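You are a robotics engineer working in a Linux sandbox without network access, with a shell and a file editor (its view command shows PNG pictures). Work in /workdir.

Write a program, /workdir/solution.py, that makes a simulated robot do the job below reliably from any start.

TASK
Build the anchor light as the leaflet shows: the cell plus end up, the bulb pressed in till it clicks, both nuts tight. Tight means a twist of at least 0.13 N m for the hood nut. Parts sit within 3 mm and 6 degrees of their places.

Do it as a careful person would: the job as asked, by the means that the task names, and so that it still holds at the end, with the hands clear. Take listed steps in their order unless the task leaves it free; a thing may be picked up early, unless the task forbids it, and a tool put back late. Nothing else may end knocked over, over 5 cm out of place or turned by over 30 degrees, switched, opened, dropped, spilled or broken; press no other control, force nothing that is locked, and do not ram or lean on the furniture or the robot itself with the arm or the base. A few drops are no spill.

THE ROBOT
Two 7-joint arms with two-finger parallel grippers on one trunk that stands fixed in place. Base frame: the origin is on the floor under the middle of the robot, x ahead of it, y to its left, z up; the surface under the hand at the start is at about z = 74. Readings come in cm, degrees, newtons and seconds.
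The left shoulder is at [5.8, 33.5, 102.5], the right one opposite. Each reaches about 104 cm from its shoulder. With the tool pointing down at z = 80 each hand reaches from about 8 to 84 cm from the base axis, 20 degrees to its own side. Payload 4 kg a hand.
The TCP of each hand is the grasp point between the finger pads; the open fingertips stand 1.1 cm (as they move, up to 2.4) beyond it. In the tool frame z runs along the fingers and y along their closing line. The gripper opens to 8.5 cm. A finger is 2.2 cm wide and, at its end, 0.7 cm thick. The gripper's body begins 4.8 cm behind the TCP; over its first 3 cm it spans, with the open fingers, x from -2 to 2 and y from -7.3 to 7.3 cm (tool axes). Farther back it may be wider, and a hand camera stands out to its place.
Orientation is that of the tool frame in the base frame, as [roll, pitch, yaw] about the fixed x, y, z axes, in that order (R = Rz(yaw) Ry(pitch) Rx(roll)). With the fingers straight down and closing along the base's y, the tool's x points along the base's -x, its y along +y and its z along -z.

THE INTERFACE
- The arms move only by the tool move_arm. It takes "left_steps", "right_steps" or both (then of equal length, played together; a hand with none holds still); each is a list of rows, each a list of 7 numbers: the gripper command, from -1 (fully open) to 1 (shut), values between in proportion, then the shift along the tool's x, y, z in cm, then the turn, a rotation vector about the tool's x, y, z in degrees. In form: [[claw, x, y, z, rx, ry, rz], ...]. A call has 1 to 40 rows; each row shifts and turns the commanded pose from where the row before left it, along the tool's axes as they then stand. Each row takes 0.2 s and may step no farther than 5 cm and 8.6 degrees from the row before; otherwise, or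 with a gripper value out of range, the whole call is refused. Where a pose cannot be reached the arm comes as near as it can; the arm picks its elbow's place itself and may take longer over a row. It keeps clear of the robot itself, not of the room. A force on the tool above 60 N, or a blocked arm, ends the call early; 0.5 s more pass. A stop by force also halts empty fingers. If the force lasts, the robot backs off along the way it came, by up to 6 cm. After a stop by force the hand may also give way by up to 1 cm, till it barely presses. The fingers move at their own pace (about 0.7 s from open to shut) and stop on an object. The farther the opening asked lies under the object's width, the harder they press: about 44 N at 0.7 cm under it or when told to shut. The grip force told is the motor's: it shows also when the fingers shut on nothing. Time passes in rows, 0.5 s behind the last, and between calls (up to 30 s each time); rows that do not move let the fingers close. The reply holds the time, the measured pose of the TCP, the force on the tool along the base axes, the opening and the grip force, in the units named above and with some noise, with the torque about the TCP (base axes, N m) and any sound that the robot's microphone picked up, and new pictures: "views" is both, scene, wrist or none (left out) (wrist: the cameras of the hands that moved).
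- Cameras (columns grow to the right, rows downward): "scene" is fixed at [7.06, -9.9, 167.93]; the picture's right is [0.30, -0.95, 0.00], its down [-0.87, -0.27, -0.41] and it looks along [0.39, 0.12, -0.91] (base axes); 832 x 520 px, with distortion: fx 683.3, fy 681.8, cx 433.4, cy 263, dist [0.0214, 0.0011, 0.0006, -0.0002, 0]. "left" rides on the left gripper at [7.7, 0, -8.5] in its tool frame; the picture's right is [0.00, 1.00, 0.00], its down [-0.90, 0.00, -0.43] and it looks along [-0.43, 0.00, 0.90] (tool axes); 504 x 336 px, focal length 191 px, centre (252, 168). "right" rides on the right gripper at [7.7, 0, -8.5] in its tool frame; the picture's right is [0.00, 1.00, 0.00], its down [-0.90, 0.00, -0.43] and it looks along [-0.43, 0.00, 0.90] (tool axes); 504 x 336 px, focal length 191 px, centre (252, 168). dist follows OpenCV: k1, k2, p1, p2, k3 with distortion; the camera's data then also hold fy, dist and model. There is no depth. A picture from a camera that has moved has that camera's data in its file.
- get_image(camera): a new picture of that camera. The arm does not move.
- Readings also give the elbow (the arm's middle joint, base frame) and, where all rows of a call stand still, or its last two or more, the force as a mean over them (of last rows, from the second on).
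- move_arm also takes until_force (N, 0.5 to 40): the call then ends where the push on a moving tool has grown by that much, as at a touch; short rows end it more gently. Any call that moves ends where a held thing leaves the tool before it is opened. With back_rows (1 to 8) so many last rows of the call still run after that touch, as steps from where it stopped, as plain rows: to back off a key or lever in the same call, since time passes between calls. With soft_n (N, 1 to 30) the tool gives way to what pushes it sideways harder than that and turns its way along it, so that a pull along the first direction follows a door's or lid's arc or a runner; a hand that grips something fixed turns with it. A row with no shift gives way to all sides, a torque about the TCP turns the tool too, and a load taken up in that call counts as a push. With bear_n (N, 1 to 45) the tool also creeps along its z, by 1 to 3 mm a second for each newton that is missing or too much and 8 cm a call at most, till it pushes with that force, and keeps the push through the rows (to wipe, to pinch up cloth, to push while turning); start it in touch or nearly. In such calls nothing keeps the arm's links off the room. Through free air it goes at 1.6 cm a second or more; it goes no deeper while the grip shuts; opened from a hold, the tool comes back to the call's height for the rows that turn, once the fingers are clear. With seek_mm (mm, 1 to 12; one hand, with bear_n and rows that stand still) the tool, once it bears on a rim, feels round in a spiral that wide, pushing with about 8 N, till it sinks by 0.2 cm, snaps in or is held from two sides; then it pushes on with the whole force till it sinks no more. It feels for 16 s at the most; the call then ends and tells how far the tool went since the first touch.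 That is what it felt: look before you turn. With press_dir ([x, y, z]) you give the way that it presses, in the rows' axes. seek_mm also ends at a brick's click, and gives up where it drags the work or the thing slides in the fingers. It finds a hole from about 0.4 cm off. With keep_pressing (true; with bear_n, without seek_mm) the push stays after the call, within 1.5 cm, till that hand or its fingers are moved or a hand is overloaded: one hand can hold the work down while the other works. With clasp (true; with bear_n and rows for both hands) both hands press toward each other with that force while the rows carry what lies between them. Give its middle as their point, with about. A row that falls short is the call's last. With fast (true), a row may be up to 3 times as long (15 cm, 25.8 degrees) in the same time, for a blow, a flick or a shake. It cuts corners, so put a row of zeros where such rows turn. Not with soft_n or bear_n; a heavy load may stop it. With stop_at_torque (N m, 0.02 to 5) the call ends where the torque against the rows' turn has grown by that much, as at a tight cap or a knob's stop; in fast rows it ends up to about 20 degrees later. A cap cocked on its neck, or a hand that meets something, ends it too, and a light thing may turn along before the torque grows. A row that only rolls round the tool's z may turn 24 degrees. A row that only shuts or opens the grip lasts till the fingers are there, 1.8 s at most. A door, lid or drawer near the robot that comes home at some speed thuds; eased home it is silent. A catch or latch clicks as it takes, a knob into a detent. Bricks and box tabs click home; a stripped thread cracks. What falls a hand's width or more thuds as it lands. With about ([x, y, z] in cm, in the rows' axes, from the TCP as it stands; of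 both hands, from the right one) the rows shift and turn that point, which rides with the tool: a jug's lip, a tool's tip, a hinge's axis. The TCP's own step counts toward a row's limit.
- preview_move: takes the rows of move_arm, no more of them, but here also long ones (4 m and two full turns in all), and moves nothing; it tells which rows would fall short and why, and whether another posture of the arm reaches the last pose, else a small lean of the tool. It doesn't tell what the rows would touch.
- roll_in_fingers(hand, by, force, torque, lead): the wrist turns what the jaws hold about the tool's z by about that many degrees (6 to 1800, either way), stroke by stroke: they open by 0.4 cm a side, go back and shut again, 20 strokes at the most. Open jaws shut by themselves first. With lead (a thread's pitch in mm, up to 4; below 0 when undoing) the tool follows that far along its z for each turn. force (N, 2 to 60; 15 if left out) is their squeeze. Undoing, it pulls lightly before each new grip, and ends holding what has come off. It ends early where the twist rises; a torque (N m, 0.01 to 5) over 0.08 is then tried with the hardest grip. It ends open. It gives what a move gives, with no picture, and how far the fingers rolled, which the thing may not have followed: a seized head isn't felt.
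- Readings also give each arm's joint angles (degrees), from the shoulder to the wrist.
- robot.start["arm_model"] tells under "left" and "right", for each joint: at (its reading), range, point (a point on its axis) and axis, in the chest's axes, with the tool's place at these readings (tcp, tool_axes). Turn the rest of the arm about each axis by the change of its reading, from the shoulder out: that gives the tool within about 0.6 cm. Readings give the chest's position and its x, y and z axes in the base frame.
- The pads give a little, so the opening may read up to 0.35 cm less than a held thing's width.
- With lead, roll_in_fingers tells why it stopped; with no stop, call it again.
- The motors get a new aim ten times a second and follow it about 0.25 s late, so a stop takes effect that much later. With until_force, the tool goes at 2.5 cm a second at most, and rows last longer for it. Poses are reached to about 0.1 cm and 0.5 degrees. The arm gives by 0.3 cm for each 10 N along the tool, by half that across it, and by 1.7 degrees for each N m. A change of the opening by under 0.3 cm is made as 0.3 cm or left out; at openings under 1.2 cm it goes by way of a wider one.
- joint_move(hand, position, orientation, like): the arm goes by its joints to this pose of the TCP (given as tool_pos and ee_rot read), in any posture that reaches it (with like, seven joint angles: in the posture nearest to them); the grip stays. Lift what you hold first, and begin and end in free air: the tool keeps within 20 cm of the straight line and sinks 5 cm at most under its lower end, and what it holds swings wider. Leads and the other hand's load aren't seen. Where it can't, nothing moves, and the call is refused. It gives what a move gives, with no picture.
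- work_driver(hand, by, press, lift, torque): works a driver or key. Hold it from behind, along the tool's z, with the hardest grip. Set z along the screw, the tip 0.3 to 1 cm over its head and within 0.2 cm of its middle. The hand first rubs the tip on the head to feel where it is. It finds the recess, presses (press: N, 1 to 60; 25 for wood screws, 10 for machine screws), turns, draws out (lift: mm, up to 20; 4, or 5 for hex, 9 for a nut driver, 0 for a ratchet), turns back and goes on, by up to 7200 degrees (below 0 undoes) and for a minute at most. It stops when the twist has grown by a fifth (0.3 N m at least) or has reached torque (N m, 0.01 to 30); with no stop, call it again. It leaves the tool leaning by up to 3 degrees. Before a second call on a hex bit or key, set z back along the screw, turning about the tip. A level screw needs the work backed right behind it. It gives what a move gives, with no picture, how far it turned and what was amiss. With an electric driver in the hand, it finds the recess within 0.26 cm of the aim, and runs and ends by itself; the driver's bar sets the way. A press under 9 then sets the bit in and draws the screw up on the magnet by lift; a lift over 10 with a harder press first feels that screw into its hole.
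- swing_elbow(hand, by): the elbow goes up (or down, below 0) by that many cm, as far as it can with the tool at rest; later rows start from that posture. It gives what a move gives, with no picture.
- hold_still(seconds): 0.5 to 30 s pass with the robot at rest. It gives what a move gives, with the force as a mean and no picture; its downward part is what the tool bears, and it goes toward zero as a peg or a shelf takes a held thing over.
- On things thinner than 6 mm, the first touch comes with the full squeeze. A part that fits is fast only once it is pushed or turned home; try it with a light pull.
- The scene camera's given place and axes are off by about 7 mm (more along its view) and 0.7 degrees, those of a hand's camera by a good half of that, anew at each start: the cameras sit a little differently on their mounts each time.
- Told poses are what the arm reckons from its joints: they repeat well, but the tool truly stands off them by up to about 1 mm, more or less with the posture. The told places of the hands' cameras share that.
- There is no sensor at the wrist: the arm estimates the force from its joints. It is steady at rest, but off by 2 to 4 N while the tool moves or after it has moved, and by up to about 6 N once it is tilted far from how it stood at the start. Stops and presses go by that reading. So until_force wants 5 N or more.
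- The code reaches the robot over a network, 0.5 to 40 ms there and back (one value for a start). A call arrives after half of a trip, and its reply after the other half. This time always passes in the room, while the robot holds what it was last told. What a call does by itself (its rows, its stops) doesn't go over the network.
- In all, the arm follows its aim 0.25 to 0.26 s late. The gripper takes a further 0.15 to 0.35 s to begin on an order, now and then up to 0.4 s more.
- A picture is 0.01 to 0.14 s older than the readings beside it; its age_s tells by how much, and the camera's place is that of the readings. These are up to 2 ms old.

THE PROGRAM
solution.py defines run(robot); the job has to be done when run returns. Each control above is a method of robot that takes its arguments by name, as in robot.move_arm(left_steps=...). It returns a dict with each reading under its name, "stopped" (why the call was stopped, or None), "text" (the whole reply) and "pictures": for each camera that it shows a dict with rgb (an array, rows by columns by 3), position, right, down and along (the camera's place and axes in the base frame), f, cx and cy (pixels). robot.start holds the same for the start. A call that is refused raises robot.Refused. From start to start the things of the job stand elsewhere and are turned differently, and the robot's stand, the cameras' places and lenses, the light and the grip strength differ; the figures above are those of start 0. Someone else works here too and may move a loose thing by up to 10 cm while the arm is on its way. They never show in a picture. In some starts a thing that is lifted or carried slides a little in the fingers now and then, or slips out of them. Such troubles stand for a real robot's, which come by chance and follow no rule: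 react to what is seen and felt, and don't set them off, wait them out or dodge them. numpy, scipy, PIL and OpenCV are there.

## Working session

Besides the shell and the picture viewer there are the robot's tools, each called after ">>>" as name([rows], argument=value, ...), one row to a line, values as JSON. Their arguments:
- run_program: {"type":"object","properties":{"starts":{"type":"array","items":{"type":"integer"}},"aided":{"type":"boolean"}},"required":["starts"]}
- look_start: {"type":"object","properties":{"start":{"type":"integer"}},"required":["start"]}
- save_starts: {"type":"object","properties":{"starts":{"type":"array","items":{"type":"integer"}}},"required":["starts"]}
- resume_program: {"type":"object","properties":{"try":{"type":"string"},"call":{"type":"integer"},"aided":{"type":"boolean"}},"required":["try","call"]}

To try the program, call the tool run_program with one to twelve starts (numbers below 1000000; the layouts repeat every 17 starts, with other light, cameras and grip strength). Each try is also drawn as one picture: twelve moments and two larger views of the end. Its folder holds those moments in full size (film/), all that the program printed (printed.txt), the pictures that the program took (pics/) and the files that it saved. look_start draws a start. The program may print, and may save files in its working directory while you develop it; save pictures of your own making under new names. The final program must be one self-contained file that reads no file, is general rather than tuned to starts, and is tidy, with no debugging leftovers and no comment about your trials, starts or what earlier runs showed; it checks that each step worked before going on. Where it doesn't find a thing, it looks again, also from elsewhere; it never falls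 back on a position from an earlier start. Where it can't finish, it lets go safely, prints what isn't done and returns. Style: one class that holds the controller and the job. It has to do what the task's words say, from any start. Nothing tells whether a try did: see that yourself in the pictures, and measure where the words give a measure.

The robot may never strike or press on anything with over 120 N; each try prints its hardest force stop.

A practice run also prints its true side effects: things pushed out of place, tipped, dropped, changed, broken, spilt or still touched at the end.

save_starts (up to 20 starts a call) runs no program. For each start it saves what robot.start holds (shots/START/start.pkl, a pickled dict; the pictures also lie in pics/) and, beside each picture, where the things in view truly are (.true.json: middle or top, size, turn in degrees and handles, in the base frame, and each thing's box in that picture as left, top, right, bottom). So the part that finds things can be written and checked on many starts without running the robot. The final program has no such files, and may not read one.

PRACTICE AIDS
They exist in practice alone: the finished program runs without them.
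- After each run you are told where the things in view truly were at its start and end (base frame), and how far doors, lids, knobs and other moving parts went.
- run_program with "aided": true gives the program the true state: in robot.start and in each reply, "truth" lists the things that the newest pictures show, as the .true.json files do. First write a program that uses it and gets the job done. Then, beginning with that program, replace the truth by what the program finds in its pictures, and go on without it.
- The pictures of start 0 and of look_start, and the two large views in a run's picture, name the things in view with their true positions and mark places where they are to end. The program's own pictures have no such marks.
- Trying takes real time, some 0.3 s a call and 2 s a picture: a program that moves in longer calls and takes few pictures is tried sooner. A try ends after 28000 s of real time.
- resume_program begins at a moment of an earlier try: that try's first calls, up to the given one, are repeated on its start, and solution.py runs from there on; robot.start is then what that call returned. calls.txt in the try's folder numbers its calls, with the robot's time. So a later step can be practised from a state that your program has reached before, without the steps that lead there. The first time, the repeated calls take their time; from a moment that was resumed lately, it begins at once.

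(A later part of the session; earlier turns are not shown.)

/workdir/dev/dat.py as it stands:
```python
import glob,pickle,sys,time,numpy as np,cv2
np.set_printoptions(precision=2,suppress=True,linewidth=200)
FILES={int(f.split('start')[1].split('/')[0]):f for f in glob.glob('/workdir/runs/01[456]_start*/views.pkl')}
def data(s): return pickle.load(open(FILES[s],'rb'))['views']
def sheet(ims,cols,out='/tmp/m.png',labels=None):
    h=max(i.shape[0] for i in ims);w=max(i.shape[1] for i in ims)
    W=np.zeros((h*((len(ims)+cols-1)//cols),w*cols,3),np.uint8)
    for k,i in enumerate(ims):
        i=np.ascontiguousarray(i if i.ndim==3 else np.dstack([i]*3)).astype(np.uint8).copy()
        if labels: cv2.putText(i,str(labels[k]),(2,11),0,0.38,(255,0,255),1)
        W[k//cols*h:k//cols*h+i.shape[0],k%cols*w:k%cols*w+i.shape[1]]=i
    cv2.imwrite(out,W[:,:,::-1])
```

```bash
cd /workdir && cat src/h_job.py dev/tail.py dev/mk.sh dev/off.py dev/lg.sh
```

```text
    # ------------------------------------------------------------------------ handling parts

    def in_fingers(self, part):
        return (self.readings[part.hand + '_gripper_force'] > 6
                and abs(self.gap(part.hand) - part.hold.width) < 0.45)

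    def check_grip(self, part):
        if not self.in_fingers(part):
            raise RuntimeError(f'the {part.name} is not in the fingers')

    def pick(self, part, plan):
        """Takes a last look at a part from just above it, grips it and lifts it."""
        hand = part.hand = plan.hand
        part.pose, part.hold = plan.start.pose, plan.hold
        self.opening[hand], last = plan.start.opening, centre(part)
        self.travel(hand, shifted(plan.start.tool, z=4))
        if self.settle(part, [self.look(hand)]) < LIKELY - 0.07 or length(centre(part) - last) > 0.45:
            raise RuntimeError(f'the {part.name} has been moved')
        tool = part.pose @ plan.hold.tool
        self.move(hand, shifted(tool, z=3))
        if self.lower(hand, tool, 0.4, 8) > 0.3:
            raise RuntimeError(f'the fingers met something beside the {part.name}')
        part.in_hand = inverse(self.tool(hand)) @ part.pose
        part.in_hand[1, 3] = inverse(plan.hold.tool)[1, 3]
        self.grip(hand, plan.hold.width - PARTS[part.name].squeeze)
        self.check_grip(part)
        self.held = part
        self.lift(hand, 7)
        self.check_grip(part)

    def aim(self, part, goal, height):
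        """Carries the held part over a goal and sees there how it sits in the fingers."""
        hand = part.hand
        self.travel(hand, shifted(goal, z=height) @ inverse(part.in_hand))
        view = self.look(hand)
        self.check_grip(part)
        part.pose = view.tool @ part.in_hand
        self.fit([part], [view], IN_HAND, view.tool)
        part.in_hand = inverse(view.tool) @ part.pose
        return view

    def release(self, part, opening):
        self.held = None
        self.grip(part.hand, opening)
        self.lift(part.hand, 5)

    def put_down(self, part, end):
        """Sets the held part down on the board."""
        self.aim(part, end.pose, 3)
        tool = end.pose @ inverse(part.in_hand)
        self.move(part.hand, shifted(tool, z=2))
        self.lower(part.hand, shifted(tool, z=-0.4), 0.2, 6)
        part.pose = end.pose
        self.release(part, end.opening)

    def seat(self, part, end):
        """Lowers the held part into its place on the light."""
        hand, base, facts = part.hand, self.light[0], PARTS[part.name]
        place, hover = inverse(base.pose) @ end.pose, facts.entry + 1.5
        for _ in range(3):
            view = self.aim(part, base.pose @ place, hover)
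            self.fit(self.light, [view], NESTED)
            tool = base.pose @ place @ inverse(part.in_hand)
            self.move(hand, *[shifted(tool, z=facts.entry + 0.8)] * 2)
            deep = shifted(tool, z=-0.8)
            if self.lower(hand, deep, 0.25, 7) > 0.8 + SEATED:
                self.bear(hand, 15, seek_mm=3)
                self.lower(hand, shifted(self.tool(hand), z=-facts.entry - 0.8), 0.25, 7)
            if abs(self.tool(hand)[2, 3] - tool[2, 3]) < SEATED:
                part.pose = base.pose @ place
                return
            self.lift(hand, tool[2, 3] + hover - self.tool(hand)[2, 3])
        raise RuntimeError(f'the {part.name} does not go into its place')

    def bear(self, hand, force, **options):
        """Presses straight down, from where the tool is, with a force."""
        tool = self.tool(hand)
        return self.call('move_arm', **{hand + '_steps': self.rows(hand, [tool] * 6, 1, 1)}, bear_n=force,
                         press_dir=(-tool[2, :3]).tolist(), **options)

    def confirm(self, part):
        """Looks whether a part that was let go at its seat is there, if need be from other sides."""
        shifts = box(*[(-0.1, 0, 0.1)] * 3)
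        if (self.likeness(part, [self.look(part.hand)], shifts).max() < SEEN_SEATED
                and self.likeness(part, self.inspect(part), shifts).max() < SEEN_SEATED):
            raise RuntimeError(f'the {part.name} is not seen in its place')

    def recover(self):
        """Sets down what is still held and takes the hands up and away from the work."""
        part = self.held
        if part is not None and self.in_fingers(part):
            places = self.free_places(part, 0) + self.free_places(part, 90)
            for end in self.ranked(part.hand, part, part.hold, places, (1.2,))[:1]:
                self.put_down(part, end)
        self.held = None
        for hand in SIDE:
            if self.tool(hand)[2, 3] < 100:
                self.grip(hand, min(self.gap(hand) + 1.0, FULL_GAP))
                self.lift(hand, 6)

    # ------------------------------------------------------------------------------- the job

    def install(self, part):
        """Gets a part to its seat, starting afresh whenever something goes wrong."""
        for _ in range(10):
            try:
                self.locate(part)
                plan = self.plan(part)
                self.pick(part, plan)
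                if not plan.seats:
                    self.put_down(part, plan.end)
                    continue
                self.seat(part, plan.end)
                if part.name == 'nut':
                    self.held = None
                    self.screw(part)
                self.release(part, plan.end.opening)
                self.confirm(part)
                self.light.append(part)
                return
            except RuntimeError as trouble:
                print(f'Trying again: {trouble}.')
                self.recover()
        raise RuntimeError(f'the {part.name} could not be put in place')

    def press(self, bulb):
        """Pushes the bulb down with the shut fingertips, harder and harder, till it clicks."""
        top = pose(carry(bulb.pose, (0, 0, HEIGHTS['bulb'] + fingertip(0))))
        hand = bulb.hand
        tool = top @ yawed(heading(self.light[0].pose[:, 0]) - 90 + 90 * SIDE[hand]) @ DOWN
        self.opening[hand] = 0.0
        self.travel(hand, shifted(tool, z=2))
        self.lower(hand, shifted(tool, z=-0.8), 0.2, 6)
        for force in (15, 22, 30, 38, 45, 45):
            if not self.snapped:
                self.bear(hand, force)
        self.lift(hand, 6)
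        if not self.snapped:
            raise RuntimeError('the bulb has not clicked')

    def screw(self, nut):
        """Runs a held nut down its rod, stroke by stroke, till it stands the full twist."""
        hand, resisted = nut.hand, False
        for _ in range(45):
            start = self.tool(hand)
            stopped = self.move(hand, start @ yawed(30 if resisted else STROKE), turn=1.5 if resisted else 8,
                                stop_at_torque=TWIST)['stopped']
            turned = turn_of(inverse(start) @ self.tool(hand))[2]
            nut.pose = shifted(nut.pose, z=-PITCH * turned / 360)
            if stopped and resisted and turned < 12:
                return
            resisted = bool(stopped)
            self.grip(hand, nut.hold.width + 0.7)
            self.move(hand, *[nut.pose @ nut.hold.tool] * 2)
            self.grip(hand, nut.hold.width - PARTS['nut'].squeeze)
            self.check_grip(nut)
        raise RuntimeError('the nut does not get tight')

    def build(self):
        for hand in sorted(SIDE, key=lambda hand: -SIDE[hand] * self.tool(hand)[1, 3]):
            self.park(hand)
        for part in self.take_stock():
            self.snapped = False
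            self.install(part)
            if part.name == 'bulb':
                self.press(part)
        for hand in SIDE:
            self.park(hand)


def run(robot):
    AnchorLightBuilder(robot).build()


# ---- development logging
import pickle, sys, time, traceback
np.set_printoptions(precision=2,suppress=True,linewidth=220)
LOG=open('log.txt','w'); VIEWS=[]; TRUTH={}; NC=[0]
def log(*a): LOG.write(' '.join(map(str,a))+'\n'); LOG.flush()
def tr(thing):
    c=[t for t in TRUTH.get('last',[]) if t['name'].split()[-1]==thing.name]
    if not c or thing.pose is None: return ''
    t=min(c,key=lambda t:length(centre(thing)-t['centre']))
    return f"err {centre(thing)-t['centre']} tilt {tilt_of(thing):.0f}/{t['tilt']}"+(f" yaw {wrap(2*(heading(thing.pose[:,0])-t['yaw']))/2:.1f}" if thing.name in('base','deck','hood') else '')
class Dev(AnchorLightBuilder):
    def call(self,control,**a):
        r=super().call(control,**a); NC[0]+=1
        h=a.get('hand') or ('left' if 'left_steps' in a else 'right' if 'right_steps' in a else None)
        snd=[l for l in r['text'].splitlines() if 'heard' in l]
        if h and (r['stopped'] or snd or 'bear_n' in a or 'stop_at_torque' in a or control!='move_arm'):
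            log('    ',control,{k:v for k,v in a.items() if 'steps' not in k and k not in('position','orientation','like','press_dir')},h,self.tool(h)[:3,3],'F',r[h+'_force'],'Tz',r[h+'_torque'][2],'g',self.gap(h),'t',r['time'],'|',(r['stopped'] or '')[:75],snd)
        return r
    def look(self,hand):
        self.call('hold_still',seconds=0.5); r=self.robot.get_image(camera=hand); p=r['pictures'][hand]; TRUTH['last']=r.get('truth') or []
        v=Record(hand=hand,tool=self.tool(hand),gap=self.gap(hand),f=p['f'],centre=np.array([p['cx'],p['cy']])-.5,rgb=p['rgb'].astype(np.float32),maps=None)
        VIEWS.append(dict(hand=hand,tool=v.tool,gap=v.gap,png=cv2.imencode('.png',p['rgb'])[1],truth=TRUTH['last'],tag=traceback.extract_stack()[-2].name,time=self.readings['time'],
            things=[(t.name,t.pose.copy(),getattr(t,'in_hand',None) if t is self.held else None,any(t is s for s in self.light)) for t in self.things]))
        return v
    def search(self,part,views,around,radius):
        t0=time.time(); s=super().search(part,views,around,radius); log(f'  search {part.name} r{radius} v{len(VIEWS)-1} {s:.2f}',centre(part),f'tilt {tilt_of(part):.0f}',tr(part),f'{time.time()-t0:.1f}s'); return s
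    def settle(self,part,views):
        s=super().settle(part,views)
        if traceback.extract_stack()[-2].name!='search': log(f'  settle {part.name} v{len(VIEWS)-1} {s:.2f}',centre(part),tr(part))
        return s
    def fit(self,things,views,slack,axes=np.eye(4)):
        before=things[0].pose.copy(); c0=centre(things[0]); super().fit(things,views,slack,axes); who=traceback.extract_stack()[-2].name
        if who!='settle': log(f'  fit/{who} {things[0].name} v{len(VIEWS)-1} {self.likeness(things[0],views)[0]:.2f} moved',(centre(things[0])-c0)@axes[:3,:3],turn_of(things[0].pose@inverse(before))@axes[:3,:3],tr(things[0]))
    def plan(self,part):
        t0=time.time(); p=super().plan(part)
        d=lambda o:f'{o.tool[:3,3]} lean {np.degrees(np.arccos(min(1,-o.tool[2,2]))):.0f} yaw {swing_twist(p.hand,o.tool)[3]:.0f} cost {o.cost:.1f} open {o.opening:.1f}'
        log(f'PLAN {part.name} {p.hand} seats={p.seats}',d(p.start),'->',d(p.end),f'{time.time()-t0:.1f}s t={self.readings["time"]}'); return p
    def reachable(self,hand,*path):
        r=super().reachable(hand,*path)
        if not r: log('    unreachable',hand,path[-1][:3,3],round(swing_twist(hand,path[-1])[3]))
        return r
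    def check_grip(self,part):
        log('    gap',self.gap(part.hand),self.readings[part.hand+'_gripper_force'],'Tz',self.readings[part.hand+'_torque'][2],'yaw %.0f'%swing_twist(part.hand,self.tool(part.hand))[3]); super().check_grip(part)
    def lower(self,hand,end,step,force):
        r=super().lower(hand,end,step,force)
        if traceback.extract_stack()[-2].name!='travel': log(f'    lower {r:.2f}',self.tool(hand)[:2,3]-end[:2,3])
        return r
    def likeness(self,thing,views,offsets=np.zeros((1,3))):
        r=super().likeness(thing,views,offsets)
        if sys._getframe(1).f_code.co_name=='confirm': log(f'  confirm {thing.name} v{len(VIEWS)-1} {r.max():.2f}',tr(thing))
        return r
    def recover(self):
        log('TROUBLE',traceback.format_exc().splitlines()[-1],self.readings['time']); super().recover()
def run(robot):
    b=Dev(robot)
    try: b.build()
    finally:
        log('END',b.readings['time'],NC)
        pickle.dump(dict(views=VIEWS,mount=b.mount,green=b.green,board=b.board),open('views.pkl','wb'))
#!/bin/sh
cd /workdir; if [ "$1" = final ]; then cat src/*.py > solution.py; else cat src/*.py dev/tail.py $1 > solution.py; fi; python3 -c "import ast;ast.parse(open('solution.py').read())"
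import sys; sys.path.insert(0,'/workdir/dev')
from dat import *
import os
exec(''.join(open('/workdir/src/'+f).read() for f in sorted(os.listdir('/workdir/src')) if f.endswith('.py')))
def mk(v): return Record(hand=v['hand'],tool=v['tool'],gap=v['gap'],f=191.1,centre=np.array([251.5,167.5]),rgb=v['rgb'].astype(np.float32),maps=None,tag=v['tag'],truth=v['truth'])
def fake(mounts):
    b=AnchorLightBuilder.__new__(AnchorLightBuilder); b.mount=dict(mounts); b.green={}; b.board=None; b.things=[]; b.held=None; return b
def setup(s,verbose=False):
    raw=data(s); V=[mk(v) for v in raw]; b=fake({v['hand']:v['mount'] for v in raw}); c=f'/tmp/cal{s}.pkl'
    if os.path.exists(c) and not verbose: b.mount,b.green,b.board=pickle.load(open(c,'rb')); return b,V
    b.board=b.find_board(V[0]); tb=[t for v in V for t in v.truth if t['name'].endswith('light kit board')][0]['centre']; out=[s,b.board[:2,3]-tb[:2],round(heading(b.board[:,0]))]
    for h,vs in(('left',V[:5]),('right',V[5:10])):
        b.calibrate(h,vs)
    if verbose: print(*out)
    pickle.dump((b.mount,b.green,b.board),open(c,'wb')); return b,V
def truths(views):
    out={}
    for v in views:
        for t in v.truth:
            n=t['name'].split()[-1]
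            if n in SHAPES: out[n+(str(np.round(t['centre'][:2],-0).tolist()) if n=='nut' else '')]=t
    return [Record(name=t['name'].split()[-1],t=t,pose=pose(t['centre'])@yawed(t['yaw'])@pose(turn=(t['tilt'],0,0))@pose((0,0,-t['size'][2]/2))) for t in out.values()]
def overlay(b,v,things,c,half=None,size=300):
    u=b.pixels(v,np.array(c,float)); d=length(b.camera(v)[:3,3]-c); half=int(half*191/d); k=size/(2*half)
    M=np.array([[k,0,size/2-k*u[0]],[0,k,size/2-k*u[1]]]); im=cv2.warpAffine(v.rgb,M,(size,size),flags=cv2.INTER_CUBIC); im=(255*(np.clip(im,0,255)/255)**.8).astype(np.uint8)
    for t in things:
        for p in b.pixels(v,b.sighting(t,v).points)@M[:,:2].T+M[:,2]: cv2.circle(im,(int(p[0]*8),int(p[1]*8)),6,(255,0,0),-1,cv2.LINE_AA,3)
    return im[::-1,::-1]
def load(run):
    import glob
    d=pickle.load(open(glob.glob(f'/workdir/runs/{run}*/views.pkl')[0],'rb')); b=fake(d['mount']); b.green=d['green']; b.board=d['board']; V=[]
    for v in d['views']:
        r=Record(hand=v['hand'],tool=v['tool'],gap=v['gap'],f=191.1,centre=np.array([251.5,167.5]),rgb=cv2.imdecode(v['png'],1).astype(np.float32) if len(d['views'])<120 or len(V)<60 else None,maps=None,tag=v['tag'],truth=v['truth'],time=v['time'])
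        r.things=[Record(name=n,pose=(v['tool']@ih if ih is not None else p),held=ih is not None,seated=se) for n,p,ih,se in v['things']]; V.append(r)
    return b,V
def full(b,v,k=1.0):
    b.things=v.things; im=cv2.resize(v.rgb,None,fx=k,fy=k,interpolation=cv2.INTER_CUBIC); im=(255*(np.clip(im,0,255)/255)**.85).astype(np.uint8)
    for t in v.things:
        for p in (b.pixels(v,b.sighting(t,v).points)+.5)*k-.5: cv2.circle(im,(int(p[0]*8),int(p[1]*8)),5,(255,0,0),-1,cv2.LINE_AA,3)
    return im
#!/bin/sh
sed 's/stopped in row/row/; s/(left hand)://; s/(right hand)://; s/the force on the tool changed.*\[/force [/; s/move_arm //; s/stop_at_torque/tq/; s/until_force/uf/; s/ \[\]$//; s/  */ /g' | cut -c1-${1:-190}
```

```bash
cd /workdir && ls runs && ls runs/018_start21* && ls runs/018_start21*/ | head -30 && sed -n 175,260p runs/018_start21*/calls.txt | cut -c1-200
```

```text
002_start0
003_start0
004_start0
005_start0
006_start0
007_start0
008_start0
009_start0
010_start0
011_start0
011_start4
012_start4
013_start4
014_start19
014_start25
014_start28
015_start17
015_start18
015_start20
015_start21
015_start22
015_start23
015_start24
016_start26
016_start27
016_start29
016_start30
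016_start31
016_start32
016_start33
017_start17
018_start17
018_start21
calls.txt
film
film.png
log.txt
pics
printed.txt
solution.py
views.pkl
calls.txt
film
film.png
log.txt
pics
printed.txt
solution.py
views.pkl
175 290.0 s hold_still
176 290.0 s get_image
177 297.3 s move_arm
178 297.3 s preview_move
179 302.5 s move_arm
180 303.2 s move_arm
181 304.2 s hold_still
182 304.2 s get_image
183 305.1 s move_arm
184 307.2 s move_arm
185 308.5 s move_arm
186 310.3 s move_arm
187 313.0 s move_arm
188 314.5 s move_arm
189 315.5 s hold_still
190 315.5 s get_image
191 316.7 s move_arm
192 319.8 s move_arm
193 320.9 s move_arm
194 322.4 s move_arm
195 323.4 s hold_still
196 323.4 s get_image
197 323.6 s preview_move
198 326.7 s move_arm
199 327.7 s hold_still
200 327.7 s get_image
201 327.8 s preview_move
202 331.1 s move_arm
203 332.1 s hold_still
204 332.1 s get_image
205 336.3 s preview_move
206 339.8 s move_arm
207 340.9 s move_arm
208 341.9 s hold_still
209 341.9 s get_image
210 343.0 s move_arm
211 345.1 s move_arm
212 346.7 s move_arm
213 348.4 s move_arm
214 352.1 s move_arm
215 353.2 s move_arm
216 354.2 s hold_still
217 354.2 s get_image
218 355.4 s move_arm
219 357.7 s move_arm
220 361.6 s move_arm
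221 363.0 s move_arm
222 366.3 s move_arm
223 367.4 s move_arm
224 370.5 s move_arm
225 371.9 s move_arm
226 375.2 s move_arm
227 376.3 s move_arm
228 380.6 s move_arm
229 381.9 s move_arm
230 385.2 s move_arm
231 386.9 s move_arm
232 390.0 s move_arm
233 391.1 s move_arm
234 394.4 s move_arm
235 396.2 s move_arm
236 399.3 s move_arm
237 400.4 s move_arm
238 403.7 s move_arm
239 405.2 s move_arm
240 408.7 s move_arm
241 410.1 s move_arm
242 413.4 s move_arm
243 415.2 s move_arm
244 418.4 s move_arm
245 419.5 s move_arm
246 422.8 s move_arm
247 423.9 s move_arm
248 427.6 s move_arm
249 428.7 s move_arm
250 431.2 s move_arm
251 432.9 s move_arm
252 439.5 s move_arm
253 440.9 s move_arm
254 442.4 s move_arm
255 444.2 s move_arm
256 449.6 s move_arm
257 451.0 s move_arm
258 452.5 s move_arm
259 454.1 s move_arm
260 457.6 s move_arm
```

```bash
cd /workdir && cat runs/018_start21*/log.txt | dev/lg.sh | sed -n 1,260p
```

```text
 joint_move {'hand': 'left'} left [ 39.98 48.08 107.99] F [0.6, -0.5, 0.1] Tz -0.06 g 8.52 t 3.8 | 
 joint_move {'hand': 'right'} right [ 40.03 -47.99 108. ] F [1.0, 0.3, 0.0] Tz -0.05 g 8.52 t 7.4 | 
 settle base v10 0.62 [46.5 0.02 82.48] err [0. 0.02 0.08] tilt 0/0 yaw 0.0
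 search deck r48 v10 0.84 [48.43 14.78 76.91] tilt 0 err [ 0.03 -0.02 0.01] tilt 0/0 yaw 0.0 4.8s
 search hood r48 v10 0.67 [34.42 7.62 76.72] tilt 0 err [0.02 0.02 0.02] tilt 0/0 yaw -0.1 2.0s
 search lens r48 v10 0.67 [57.7 4.2 78.11] tilt 0 err [ 0. -0. 0.11] tilt 0/0 3.2s
 search cell r48 v10 0.75 [32.03 -6.98 77.92] tilt 0 err [0.03 0.02 0.02] tilt 0/0 1.3s
 search bulb r48 v10 0.46 [59.48 21.06 75.87] tilt 90 err [ 0.08 -0.04 0.07] tilt 90/90 1.1s
 search nut r48 v10 0.78 [ 47.41 -19.09 75.94] tilt 0 err [0.01 0.01 0.04] tilt 0/0 2.3s
 search nut r48 v10 0.74 [ 52.03 -15.46 75.95] tilt 0 err [0.03 0.04 0.05] tilt 0/0 2.5s
 search cell r13 v12 0.73 [32.03 -7. 77.86] tilt 0 err [ 0.03 0. -0.04] tilt 0/0 1.1s
PLAN cell left seats=True [32.04 -6.99 81.87] lean 0 yaw 117 cost 0.1 open 5.5 -> [46.51 0.02 82.56] lean 0 yaw 100 cost 9.3 open 4.5 6.9s t=99.1
 settle cell v13 0.73 [31.99 -7.06 77.87] err [-0.01 -0.06 -0.03] tilt 0/0
 lower -0.10 [-0.01 -0.05]
 gap 3.29 43.7 Tz 0.15 yaw 108
 gap 3.29 43.5 Tz -0.08 yaw 108
 gap 3.29 43.3 Tz -0.05 yaw 100
 fit/aim cell v14 0.64 moved [ 0.01 0.01 -0.06] [ 0.04 -0.07 0.01] err [-0.01 -0.08 -0.08] tilt 0/0
 fit/seat base v14 0.55 moved [-0. -0.08 0. ] [0.03 0.03 0.09] err [ 0. -0.06 0.08] tilt 0/0 yaw 0.1
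 {'uf': 7} left [46.49 -0.09 82.31] F [0.1, -0.5, 1.7] Tz 0.0 g 3.29 t 122.1 | row 25 force
 lower 0.70 [-0.01 -0. ]
 confirm cell v15 0.52 err [-0.01 -0.06 0.15] tilt 0/0
 search deck r13 v17 0.81 [48.41 14.81 76.88] tilt 0 err [ 0.01 0.01 -0.02] tilt 0/0 yaw 0.0 1.7s
PLAN deck left seats=True [48.41 14.8 79.94] lean 0 yaw 163 cost 0.1 open 4.6 -> [46.51 -0.07 85.08] lean 0 yaw 90 cost 0.4 open 3.6 3.8s t=137.2
 settle deck v18 0.80 [48.42 14.75 76.85] err [ 0.02 -0.05 -0.05] tilt 0/0 yaw 0.3
 lower 0.01 [0. 0.02]
 gap 2.47 43.8 Tz 0.06 yaw 163
 gap 2.47 43.9 Tz 0.0 yaw 163
 gap 2.47 43.9 Tz 0.08 yaw 90
 fit/aim deck v19 0.65 moved [-0.02 0.03 0.09] [-0. -0.39 0.74] err [ 0.01 -0.02 0.02] tilt 1/1 yaw -0.4
 fit/seat base v19 0.45 moved [-0.09 0.02 0. ] [0.01 0.02 0.08] err [-0.09 -0.04 0.08] tilt 0/0 yaw 0.2
 {'uf': 7} left [46.44 -0.04 85.06] F [1.0, -0.5, 4.1] Tz 0.04 g 2.47 t 167.8 | row 39 force
 lower 0.68 [-0.01 0. ]
 confirm deck v20 0.70 err [ 0.01 -0.04 0.11] tilt 0/0 yaw 0.2
 search bulb r13 v22 0.59 [59.31 21.05 75.85] tilt 90 err [0.01 0.05 0.05] tilt 90/90 0.9s
PLAN bulb left seats=True [58.91 22.67 77.67] lean 35 yaw 104 cost 3.4 open 4.1 -> [44.64 -0.37 86.34] lean 55 yaw 10 cost 7.7 open 3.1 1.8s t=182.9
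 settle bulb v23 0.57 [59.33 21.08 75.86] err [0.03 0.08 0.06] tilt 90/90
 lower 0.04 [0.01 0.04]
 gap 1.87 17.1 Tz 0.02 yaw 105
 gap 1.87 16.5 Tz 0.05 yaw 105
 gap 1.87 16.7 Tz 0.37 yaw 10
 fit/aim bulb v24 0.42 moved [-0.01 0.03 0.12] [-0.01 0.34 0.08] err [0.19 0.04 0.03] tilt 1/1
 fit/seat base v24 0.58 moved [ 0.03 0.08 -0.07] [-0.07 -0.16 -0.35] err [-0.06 0.04 0.01] tilt 0/0 yaw -0.2
 {'uf': 7} left [44.59 -0.32 86.38] F [1.8, 0.0, 4.3] Tz 0.08 g 1.87 t 210.4 | row 14 force
 lower 0.84 [ 0.08 -0.01]
 confirm bulb v25 0.44 err [ 0.05 0.04 -0.01] tilt 0/0
 {'uf': 6} left [46.46 0.05 89.36] F [0.5, 0.3, 3.2] Tz 0.09 g 0.0 t 223.2 | row 13 force
 lower 0.87 [0.01 0.01]
 {'bear_n': 15} left [46.51 0.02 89.34] F [-0.9, 0.8, 14.6] Tz 0.06 g 0.0 t 224.9 | 
 {'bear_n': 22} left [46.53 -0.05 89.35] F [-2.7, 2.3, 21.3] Tz 0.06 g 0.0 t 226.6 | 
 {'bear_n': 30} left [46.59 -0.11 89.31] F [-2.4, 2.6, 29.9] Tz 0.05 g 0.0 t 228.3 | 
 {'bear_n': 38} left [46.55 -0.02 89.21] F [-5.6, 5.7, 38.8] Tz 0.04 g 0.0 t 230.1 | ['heard: snap']
 search lens r13 v27 0.65 [57.7 4.18 77.96] tilt 0 err [-0. -0.02 -0.04] tilt 0/0 1.4s
PLAN lens left seats=True [57.7 4.18 81.27] lean 0 yaw 139 cost 1.0 open 7.7 -> [46.45 0.04 88.56] lean 0 yaw 120 cost 0.5 open 6.7 5.6s t=240.3
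 settle lens v28 0.67 [57.66 4.18 77.96] err [-0.04 -0.02 -0.04] tilt 0/0
 lower 0.01 [-0.03 0.06]
 gap 5.59 25.3 Tz 0.04 yaw 140
 gap 5.59 25.3 Tz -0.01 yaw 140
 gap 5.59 25.2 Tz 0.15 yaw 120
 fit/aim lens v29 0.62 moved [-0. 0.03 0.03] [ 0.08 0. -0.09] err [-0.07 0.01 -0.07] tilt 0/0
 fit/seat base v29 0.50 moved [ 0. -0.15 0. ] [-0.08 0.02 0.44] err [-0.05 -0.11 0.01] tilt 0/0 yaw 0.3
 {'uf': 7} left [46.46 -0.05 88.51] F [0.9, -0.2, 2.0] Tz 0.08 g 5.59 t 267.4 | row 26 force
 lower 0.72 [ 0.02 -0.01]
 confirm lens v30 0.65 err [-0.05 -0.01 0.04] tilt 0/0
 search hood r13 v32 0.70 [34.41 7.6 76.63] tilt 0 err [ 0.01 0. -0.07] tilt 0/0 yaw -0.4 1.6s
PLAN hood right seats=True [34.41 7.61 79.47] lean 0 yaw -114 cost 0.1 open 5.1 -> [46.46 -0.1 92.48] lean 0 yaw -130 cost 0.8 open 4.1 6.0s t=297.3
 settle hood v33 0.65 [34.41 7.6 76.67] err [ 0.01 0. -0.03] tilt 0/0 yaw -0.4
 lower 0.02 [ 0. -0.01]
 gap 2.83 43.5 Tz -0.11 yaw -115
 gap 2.83 43.6 Tz 0.02 yaw -115
 gap 2.83 43.8 Tz -0.03 yaw -129
 fit/aim hood v34 0.64 moved [-0.01 0. -0.02] [ 0.04 -0.15 -0.97] err [ 0.01 -0.01 -0. ] tilt 0/1 yaw 0.6
 fit/seat base v34 0.45 moved [0.01 0.04 0. ] [ 0.04 -0.07 0.68] err [-0.04 -0.07 0.02] tilt 0/0 yaw 1.0
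 {'uf': 7} right [46.48 -0.09 92.46] F [0.3, 0.2, 1.3] Tz 0.02 g 2.83 t 319.8 | row 13 force
 lower 0.78 [ 0.02 -0.01]
 confirm hood v35 0.67 err [-0.04 0.03 0.04] tilt 0/0 yaw -0.0
 search nut r13 v37 0.79 [ 47.37 -19.07 75.93] tilt 0 err [-0.03 0.03 0.03] tilt 0/0 0.9s
PLAN nut right seats=True [ 47.37 -19.07 78.18] lean 0 yaw -133 cost 0.1 open 4.2 -> [46.53 -4.17 92.59] lean 0 yaw -39 cost 4.2 open 3.2 5.6s t=332.1
 settle nut v38 0.66 [ 47.41 -19.11 75.92] err [ 0.01 -0.01 0.02] tilt 0/0
 lower -0.06 [-0.01 -0.03]
 gap 2.09 43.7 Tz -0.11 yaw -119
 gap 2.09 44.2 Tz -0.09 yaw -119
 gap 2.09 43.6 Tz -0.12 yaw -39
 fit/aim nut v39 0.49 moved [-0.03 0.01 0.05] [0.01 0.75 0. ] err [ 0.01 -0. 0.04] tilt 1/0
 fit/seat base v39 0.40 moved [0.08 0.04 0. ] [ 0.05 0.04 -0.61] err [ 0.04 -0.03 0.02] tilt 0/0 yaw 0.4
 {'uf': 7} right [46.54 -4.14 92.54] F [0.4, 0.2, 1.0] Tz -0.02 g 2.09 t 357.7 | row 9 force
 lower 0.75 [-0. -0.01]
 {'tq': 0.2} right [46.45 -4.16 92.5 ] F [-3.6, -1.5, 2.8] Tz -0.09 g 2.09 t 361.6 | 
 gap 2.04 43.3 Tz 0.04 yaw -40
 {'tq': 0.2} right [46.51 -4.13 92.53] F [0.5, 0.5, 1.4] Tz -0.1 g 1.99 t 370.5 | 
 gap 1.92 33.8 Tz -0.06 yaw -40
 {'tq': 0.2} right [46.49 -4.17 92.5 ] F [-1.9, -0.2, 2.4] Tz -0.04 g 1.92 t 380.6 | 
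 gap 2.04 44.1 Tz -0.07 yaw -39
 {'tq': 0.2} right [46.56 -4.11 92.54] F [-0.5, -1.2, 0.8] Tz 0.04 g 1.97 t 390.0 | 
 gap 2.04 43.8 Tz 0.06 yaw -40
 {'tq': 0.2} right [46.52 -4.13 92.39] F [0.5, 0.0, 1.4] Tz -0.06 g 2.04 t 399.3 | 
 gap 2.09 43.3 Tz -0.08 yaw -40
 {'tq': 0.2} right [46.56 -4.15 92.37] F [-2.7, -1.6, 2.0] Tz -0.02 g 2.09 t 408.7 | 
 gap 2.09 43.8 Tz 0.03 yaw -40
 {'tq': 0.2} right [46.6 -4.11 92.34] F [0.6, -0.1, -0.1] Tz 0.02 g 2.09 t 418.4 | 
 gap 1.97 34.2 Tz -0.14 yaw -40
 {'tq': 0.2} right [46.53 -4.16 92.42] F [-0.5, 0.2, 0.6] Tz 0.06 g 1.97 t 427.6 | row 11 the torque grew by the amount asked; the co
 gap 2.09 43.7 Tz -0.05 yaw -40
 {'tq': 0.2} right [46.57 -4.15 92.35] F [0.0, 0.2, 0.0] Tz -0.02 g 2.09 t 439.5 | row 20 the torque grew by the amount asked; the co
 gap 1.99 44.5 Tz -0.01 yaw -40
 {'tq': 0.2} right [46.57 -4.14 92.39] F [0.7, -0.3, 0.7] Tz 0.06 g 1.97 t 449.6 | 
 gap 2.09 43.9 Tz -0.03 yaw -40
 {'tq': 0.2} right [46.5 -4.14 92.32] F [0.1, 1.2, 0.3] Tz -0.16 g 2.09 t 457.6 | 
 gap 1.97 34.4 Tz 0.07 yaw -40
 {'tq': 0.2} right [46.54 -4.12 92.35] F [0.9, -0.5, 1.0] Tz 0.02 g 1.97 t 466.4 | 
 gap 2.04 43.9 Tz -0.03 yaw -40
 {'tq': 0.2} right [46.53 -4.17 92.32] F [-2.6, -0.9, 1.6] Tz -0.02 g 1.97 t 475.7 | 
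 gap 2.04 43.6 Tz -0.02 yaw -40
 {'tq': 0.2} right [46.53 -4.12 92.28] F [-1.5, -1.1, 0.7] Tz -0.03 g 2.04 t 485.5 | 
 gap 2.09 43.0 Tz 0.03 yaw -40
 {'tq': 0.2} right [46.54 -4.13 92.15] F [0.0, 0.1, 1.4] Tz -0.01 g 2.09 t 495.5 | 
 gap 2.09 43.7 Tz -0.13 yaw -39
 {'tq': 0.2} right [46.61 -4.19 92.15] F [0.3, 0.5, 0.7] Tz 0.0 g 2.09 t 503.5 | row 3 the torque grew by the amount asked; the com
 gap 1.97 34.6 Tz 0.13 yaw -40
 {'tq': 0.2} right [46.57 -4.15 92.21] F [1.4, 0.3, 1.3] Tz -0.06 g 1.97 t 511.8 | 
 gap 2.09 43.6 Tz 0.03 yaw -39
 {'tq': 0.2} right [46.58 -4.11 92.22] F [-1.4, -0.1, 1.1] Tz -0.09 g 2.09 t 519.6 | 
 gap 1.97 34.0 Tz -0.04 yaw -40
 {'tq': 0.2} right [46.54 -4.1 92.21] F [3.8, -0.2, 2.2] Tz 0.02 g 1.97 t 529.0 | 
 gap 2.04 44.0 Tz 0.01 yaw -40
 {'tq': 0.2} right [46.56 -4.11 92.08] F [0.5, -3.2, 1.8] Tz -0.14 g 1.97 t 538.4 | 
 gap 2.04 43.4 Tz 0.01 yaw -40
 {'tq': 0.2} right [46.52 -4.18 92.1 ] F [-1.7, -0.4, 0.8] Tz -0.02 g 2.04 t 547.7 | 
 gap 2.09 43.1 Tz 0.02 yaw -39
 {'tq': 0.2} right [46.5 -4.16 92.1 ] F [-1.2, 1.5, 1.6] Tz -0.02 g 2.09 t 557.3 | 
 gap 2.09 43.8 Tz 0.01 yaw -40
 {'tq': 0.2} right [46.61 -4.11 92.12] F [0.5, -0.1, 1.3] Tz 0.13 g 2.09 t 567.0 | 
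 gap 1.92 34.1 Tz -0.13 yaw -40
 {'tq': 0.2} right [46.59 -4.19 91.95] F [1.0, -1.7, 1.4] Tz 0.01 g 1.92 t 575.5 | row 7 the torque grew by the amount asked; the com
 gap 1.92 34.0 Tz -0.07 yaw -40
 {'tq': 0.2} right [46.55 -4.11 92.05] F [0.7, 1.2, 0.9] Tz -0.04 g 1.92 t 586.0 | 
 gap 2.09 44.1 Tz 0.04 yaw -40
 {'tq': 0.2} right [46.55 -4.13 91.9 ] F [0.9, 0.7, -0.7] Tz 0.02 g 2.09 t 594.4 | 
 gap 1.92 33.6 Tz -0.01 yaw -40
 {'tq': 0.2} right [46.57 -4.13 91.96] F [1.1, -0.5, 1.0] Tz -0.02 g 1.92 t 604.6 | 
 gap 2.04 44.0 Tz -0.08 yaw -40
 {'tq': 0.2} right [46.52 -4.16 91.95] F [-1.1, -1.3, 1.1] Tz -0.03 g 1.92 t 615.0 | 
 gap 2.04 43.9 Tz -0.01 yaw -40
 {'tq': 0.2} right [46.51 -4.14 91.96] F [0.6, 0.0, 0.8] Tz 0.02 g 1.92 t 625.6 | 
 gap 2.04 43.9 Tz 0.02 yaw -40
 {'tq': 0.2} right [46.59 -4.15 91.96] F [0.4, 0.6, 2.1] Tz -0.02 g 1.97 t 632.7 | row 4 the torque grew by the amount asked; the com
 gap 2.04 44.0 Tz -0.05 yaw -39
 {'tq': 0.2} right [46.59 -4.16 91.9 ] F [1.3, 0.2, 0.4] Tz -0.07 g 1.92 t 640.0 | row 9 the torque grew by the amount asked; the com
 confirm nut v40 0.59 err [-0.02 -0.03 0.06] tilt 0/0
 search nut r13 v42 0.79 [ 52.03 -15.52 75.93] tilt 0 err [ 0.03 -0.02 0.03] tilt 0/0 1.0s
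PLAN nut right seats=True [ 52.03 -15.52 78.17] lean 0 yaw -139 cost 0.1 open 4.2 -> [46.53 4.07 92.59] lean 0 yaw -40 cost 4.8 open 3.2 4.4s t=653.3
 settle nut v43 0.66 [ 51.98 -15.46 75.92] err [-0.02 0.04 0.02] tilt 0/0
 lower 0.01 [ 0.03 -0.02]
 gap 1.97 34.3 Tz 0.01 yaw -137
 gap 1.97 33.8 Tz -0.06 yaw -137
 gap 1.97 33.7 Tz -0.09 yaw -40
 fit/aim nut v44 0.43 moved [-0.05 0.01 -0.11] [ 0.01 1.2 -0.02] err [-0.06 0.08 0.16] tilt 1/1
 fit/seat base v44 0.47 moved [ 0.08 -0.08 0.01] [0.05 0.16 0.05] err [ 0.02 -0.11 0.02] tilt 0/0 yaw 0.4
 {'uf': 7} right [46.48 4.1 92.9 ] F [-0.8, 0.5, 3.3] Tz 0.01 g 1.97 t 679.5 | row 8 force
 lower 1.20 [-0.06 0.07]
 {'bear_n': 15, 'seek_mm': 3} right [46.58 4.1 92.68] F [-2.4, 4.5, 7.3] Tz 0.0 g 1.92 t 696.7 | 
 {'uf': 7} right [46.56 4.09 92.71] F [0.1, -1.0, 3.7] Tz -0.06 g 1.92 t 698.0 | row 4 force
 lower 1.43 [-0.02 -0.01]
 {'tq': 0.2} right [46.57 4.06 92.72] F [0.2, 0.2, 2.0] Tz 0.01 g 1.92 t 699.5 | row 5 the torque grew by the amount asked; the com
 gap 2.09 43.5 Tz 0.03 yaw -40
 {'tq': 0.2} right [46.63 3.95 92.58] F [0.0, -0.2, 1.4] Tz -0.01 g 2.09 t 708.3 | 
 gap 2.04 43.3 Tz 0.01 yaw -40
 {'tq': 0.2} right [46.57 4.07 92.62] F [-1.8, -0.8, 1.4] Tz 0.06 g 2.04 t 716.0 | 
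 gap 1.2 0.1 Tz 0.03 yaw -39
TROUBLE RuntimeError: the nut is not in the fingers 721.5
 search nut r13 v46 0.47 [43.88 -7.45 75.92] tilt 90 err [ 1.38 -8.65 -0.48] tilt 90/82 1.3s
 search nut r13 v48 0.48 [49.93 1.87 75.92] tilt 90 err [ 7.43 0.67 -0.48] tilt 90/82 1.4s
 search nut r48 v58 0.40 [32.7 21.11 75.9 ] tilt 90 err [-9.8 19.91 -0.5 ] tilt 90/82 3.1s
 search nut r13 v60 0.43 [32.7 21.23 75.91] tilt 90 err [-9.8 20.03 -0.49] tilt 90/82 1.9s
PLAN nut left seats=False [34.38 21.07 77.54] lean 45 yaw 175 cost 4.9 open 4.2 -> [ 49.43 -14.66 77.6 ] lean 45 yaw 170 cost 2.8 open 3.2 5.2s t=827.0
 settle nut v61 0.10 [33.09 21.61 75.9 ] err [-9.41 20.41 -0.5 ] tilt 90/82
TROUBLE RuntimeError: the nut has been moved 838.9
 search nut r13 v63 0.43 [32.7 21.15 75.91] tilt 90 err [-9.8 19.95 -0.49] tilt 90/82 1.8s
PLAN nut left seats=False [34.09 21.07 77.68] lean 35 yaw 177 cost 2.1 open 4.2 -> [51.32 16.81 77.3 ] lean 55 yaw 80 cost 5.4 open 3.2 9.5s t=866.5
 settle nut v64 0.25 [33.12 21.57 75.9 ] err [-9.38 20.37 -0.5 ] tilt 90/82
TROUBLE RuntimeError: the nut has been moved 873.9
 search nut r13 v66 0.44 [32.7 16.4 75.92] tilt 90 err [-9.8 15.2 -0.48] tilt 90/82 1.9s
 search nut r13 v68 0.46 [32.71 21.13 75.9 ] tilt 90 err [-9.79 19.93 -0.5 ] tilt 90/82 1.8s
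 search nut r48 v78 0.41 [42.52 0.76 75.91] tilt 90 err [ 0.02 -0.44 -0.49] tilt 90/82 3.1s
 search nut r13 v80 0.43 [42.34 1.04 75.93] tilt 90 err [-0.16 -0.16 -0.47] tilt 90/82 1.8s
TROUBLE RuntimeError: no hand can get at the nut 969.6
 search nut r13 v82 0.44 [42.22 0.95 75.93] tilt 90 err [-0.28 -0.25 -0.47] tilt 90/82 1.8s
TROUBLE RuntimeError: no hand can get at the nut 991.7
 search nut r13 v84 0.45 [42.27 0.88 75.93] tilt 90 err [-0.23 -0.32 -0.47] tilt 90/82 2.0s
TROUBLE RuntimeError: no hand can get at the nut 1013.5
 search nut r13 v86 0.46 [42.22 0.99 75.93] tilt 90 err [-0.28 -0.21 -0.47] tilt 90/82 1.8s
TROUBLE RuntimeError: no hand can get at the nut 1035.6
 search nut r13 v88 0.44 [42.19 0.96 75.93] tilt 90 err [-0.31 -0.24 -0.47] tilt 90/82 1.8s
TROUBLE RuntimeError: no hand can get at the nut 1057.5
 search nut r13 v90 0.43 [42.19 0.98 75.93] tilt 90 err [-0.31 -0.22 -0.47] tilt 90/82 1.8s
TROUBLE RuntimeError: no hand can get at the nut 1079.5
 search nut r13 v92 0.45 [42.22 0.9 75.93] tilt 90 err [-0.28 -0.3 -0.47] tilt 90/82 1.8s
TROUBLE RuntimeError: no hand can get at the nut 1101.1
END 1105.2 [449]
```

```bash
cd /workdir && ls runs/013_start4 && cut -c1-420 runs/013_start4/printed.txt | head -80; cat runs/013_start4/calls.txt | tail -50; tail -60 runs/013_start4/solution.py
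```

```text
calls.txt
film
film.png
log.txt
p000_right_n.pkl
p001_right_n.pkl
p002_right_n.pkl
p003_right_n.pkl
p004_right_n.pkl
p005_right_n.pkl
p006_right_n.pkl
p007_right_n.pkl
p008_right_n.pkl
pics
printed.txt
solution.py
125 345.9 s get_image
126 347.3 s move_arm
127 348.6 s move_arm
128 349.6 s move_arm
129 351.0 s move_arm
130 352.1 s move_arm
131 353.1 s hold_still
132 353.2 s get_image
133 354.3 s move_arm
134 355.6 s move_arm
135 356.6 s move_arm
136 357.9 s move_arm
137 359.1 s move_arm
138 360.1 s hold_still
139 360.1 s get_image
140 361.2 s move_arm
141 362.6 s move_arm
142 363.6 s move_arm
143 364.9 s move_arm
144 366.1 s move_arm
145 367.1 s hold_still
146 367.1 s get_image
147 368.3 s move_arm
148 369.6 s move_arm
149 370.6 s move_arm
150 371.9 s move_arm
151 373.1 s move_arm
152 374.1 s hold_still
153 374.1 s get_image
154 375.3 s move_arm
155 376.6 s move_arm
156 378.2 s move_arm
157 379.5 s move_arm
158 380.6 s move_arm
159 381.7 s hold_still
160 381.7 s get_image
161 383.0 s move_arm
162 384.4 s move_arm
163 391.7 s move_arm
164 393.0 s move_arm
165 394.1 s move_arm
166 395.2 s hold_still
167 395.2 s get_image
168 396.6 s move_arm
169 397.9 s move_arm
170 406.0 s move_arm
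171 407.3 s move_arm
172 408.5 s move_arm
173 409.5 s hold_still
174 409.5 s get_image
    def rows(s,h,p,R,step=4.,turn=8.,start=None):
        p0,R0=start or s.cmd[h]; a,b=s.split(h,R0),s.split(h,R)
        n=max(1,int(np.ceil(max(np.linalg.norm(p-p0)/step,(np.linalg.norm((a-b)[:3])+abs(a-b)[3])/turn))))
        out=[];Rc=R0
        for i in range(n):
            q=a+(b-a)*(i+1)/n; Rn=Ro.from_rotvec(q[:3],degrees=True).as_matrix()@Y(q[3])
            out.append([s.claw[h],*map(float,Rc.T@(p-p0)/n),*map(float,Ro.from_matrix(Rc.T@Rn).as_rotvec(degrees=True))]); Rc=Rn
        return out
    def go(s,h,p,R=None,step=4.,turn=8.,quiet=True,**k):
        p=np.array(p,float)
        if R is None: R=s.cmd[h][1]
        rows=s.rows(h,p,R,step,turn)
        for i in range(0,len(rows),40):
            r=s.take(s.robot.move_arm(**{h+'_steps':rows[i:i+40]},**k))
            if r['stopped']: break
        p1,R1=s.pose(h)
        s.cmd[h]=(p,R)
        if r['stopped'] or k or np.linalg.norm(p1-p)>.5: s.cmd[h]=(p1,R1)
        if not quiet or k or r['stopped'] or 'sound' in r['text']: s.say(h,f'go e{p1-p}',r)
        return r
    def up(s,h,d,**k): return s.go(h,s.cmd[h][0]+[0,0,d],**k)
    def still(s,h,n,**k):
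        r=s.take(s.robot.move_arm(**{h+'_steps':[[s.claw[h],0,0,0,0,0,0]]*n},**k)); s.say(h,f'still {k}',r)
        if k: s.cmd[h]=s.pose(h)
        return r
    def grip(s,h,g):
        s.claw[h]=claw(g)
        r=s.take(s.robot.move_arm(**{h+'_steps':[[s.claw[h],0,0,0,0,0,0]]})); s.say(h,f'grip {g}',r)
        return r
    def pic(s,c,tag='',show=()):
        s.take(s.robot.hold_still(seconds=0.5))
        r=s.robot.get_image(camera=c)
        p=r['pictures'][c]
        s.seen=r.get('truth') or []
        for t in s.seen:
            s.truth[t['name']]=t
            if any(t["name"].endswith(k) for k in show): print('   truth',t['name'],t['centre'],t['yaw'],t['tilt'],t['foot_top_z'])
        d=dict(p); d['cam']=c; d['truth']=r.get('truth'); d['read']={k:v for k,v in s.r.items() if k not in('pictures','scene','left','right','arm_model','truth')}
        pickle.dump(d,open(f'p{s.n:03d}_{c}_{tag}.pkl','wb')); s.n+=1
        return p
    def where(s,name): 
        t=[t for k,t in s.truth.items() if k.endswith(name)][0]
        return np.array(t['centre']),t['yaw']
    def lookat(s,h,target,az,el,dist):
        R=Rz(az)@Ry(-(90-el-25.5-5))@DOWN
        v=np.array([np.cos(np.radians(az))*np.cos(np.radians(el)),np.sin(np.radians(az))*np.cos(np.radians(el)),-np.sin(np.radians(el))])
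        return s.go(h,np.array(target)-v*dist-R@[7.7,0,-8.5],R)
def az(a): return np.array([np.cos(np.radians(a)),np.sin(np.radians(a)),0])
def lean(a,al):
    z=-np.cos(np.radians(al))*np.array([0,0,1.])-np.sin(np.radians(al))*a
    x=-np.cos(np.radians(al))*a+np.sin(np.radians(al))*np.array([0,0,1.])
    return np.c_[x,np.cross(z,x),z]
L,R='left','right'; C=np.array([46.5,-5,0])
def run(robot):
    b=B(robot); b.pic(R,'n',['nut'])
    for tq in (.1,.15,.2,.25,.3,.4,.5,.7):
        b.grip(R,0); b.still(R,4); t0=b.r['right_torque'][2]; y0=b.r['right_ee_rot'][2]
        r=b.take(robot.move_arm(right_steps=[[1,0,0,0,0,0,1.0]]*30,stop_at_torque=tq)); b.say(R,f'turn {tq}',r)
        b.still(R,4); print('   dT',b.r['right_torque'][2]-t0,'dyaw',b.r['right_ee_rot'][2]-y0)
        b.grip(R,3); b.pic(R,'n',['nut'])
```

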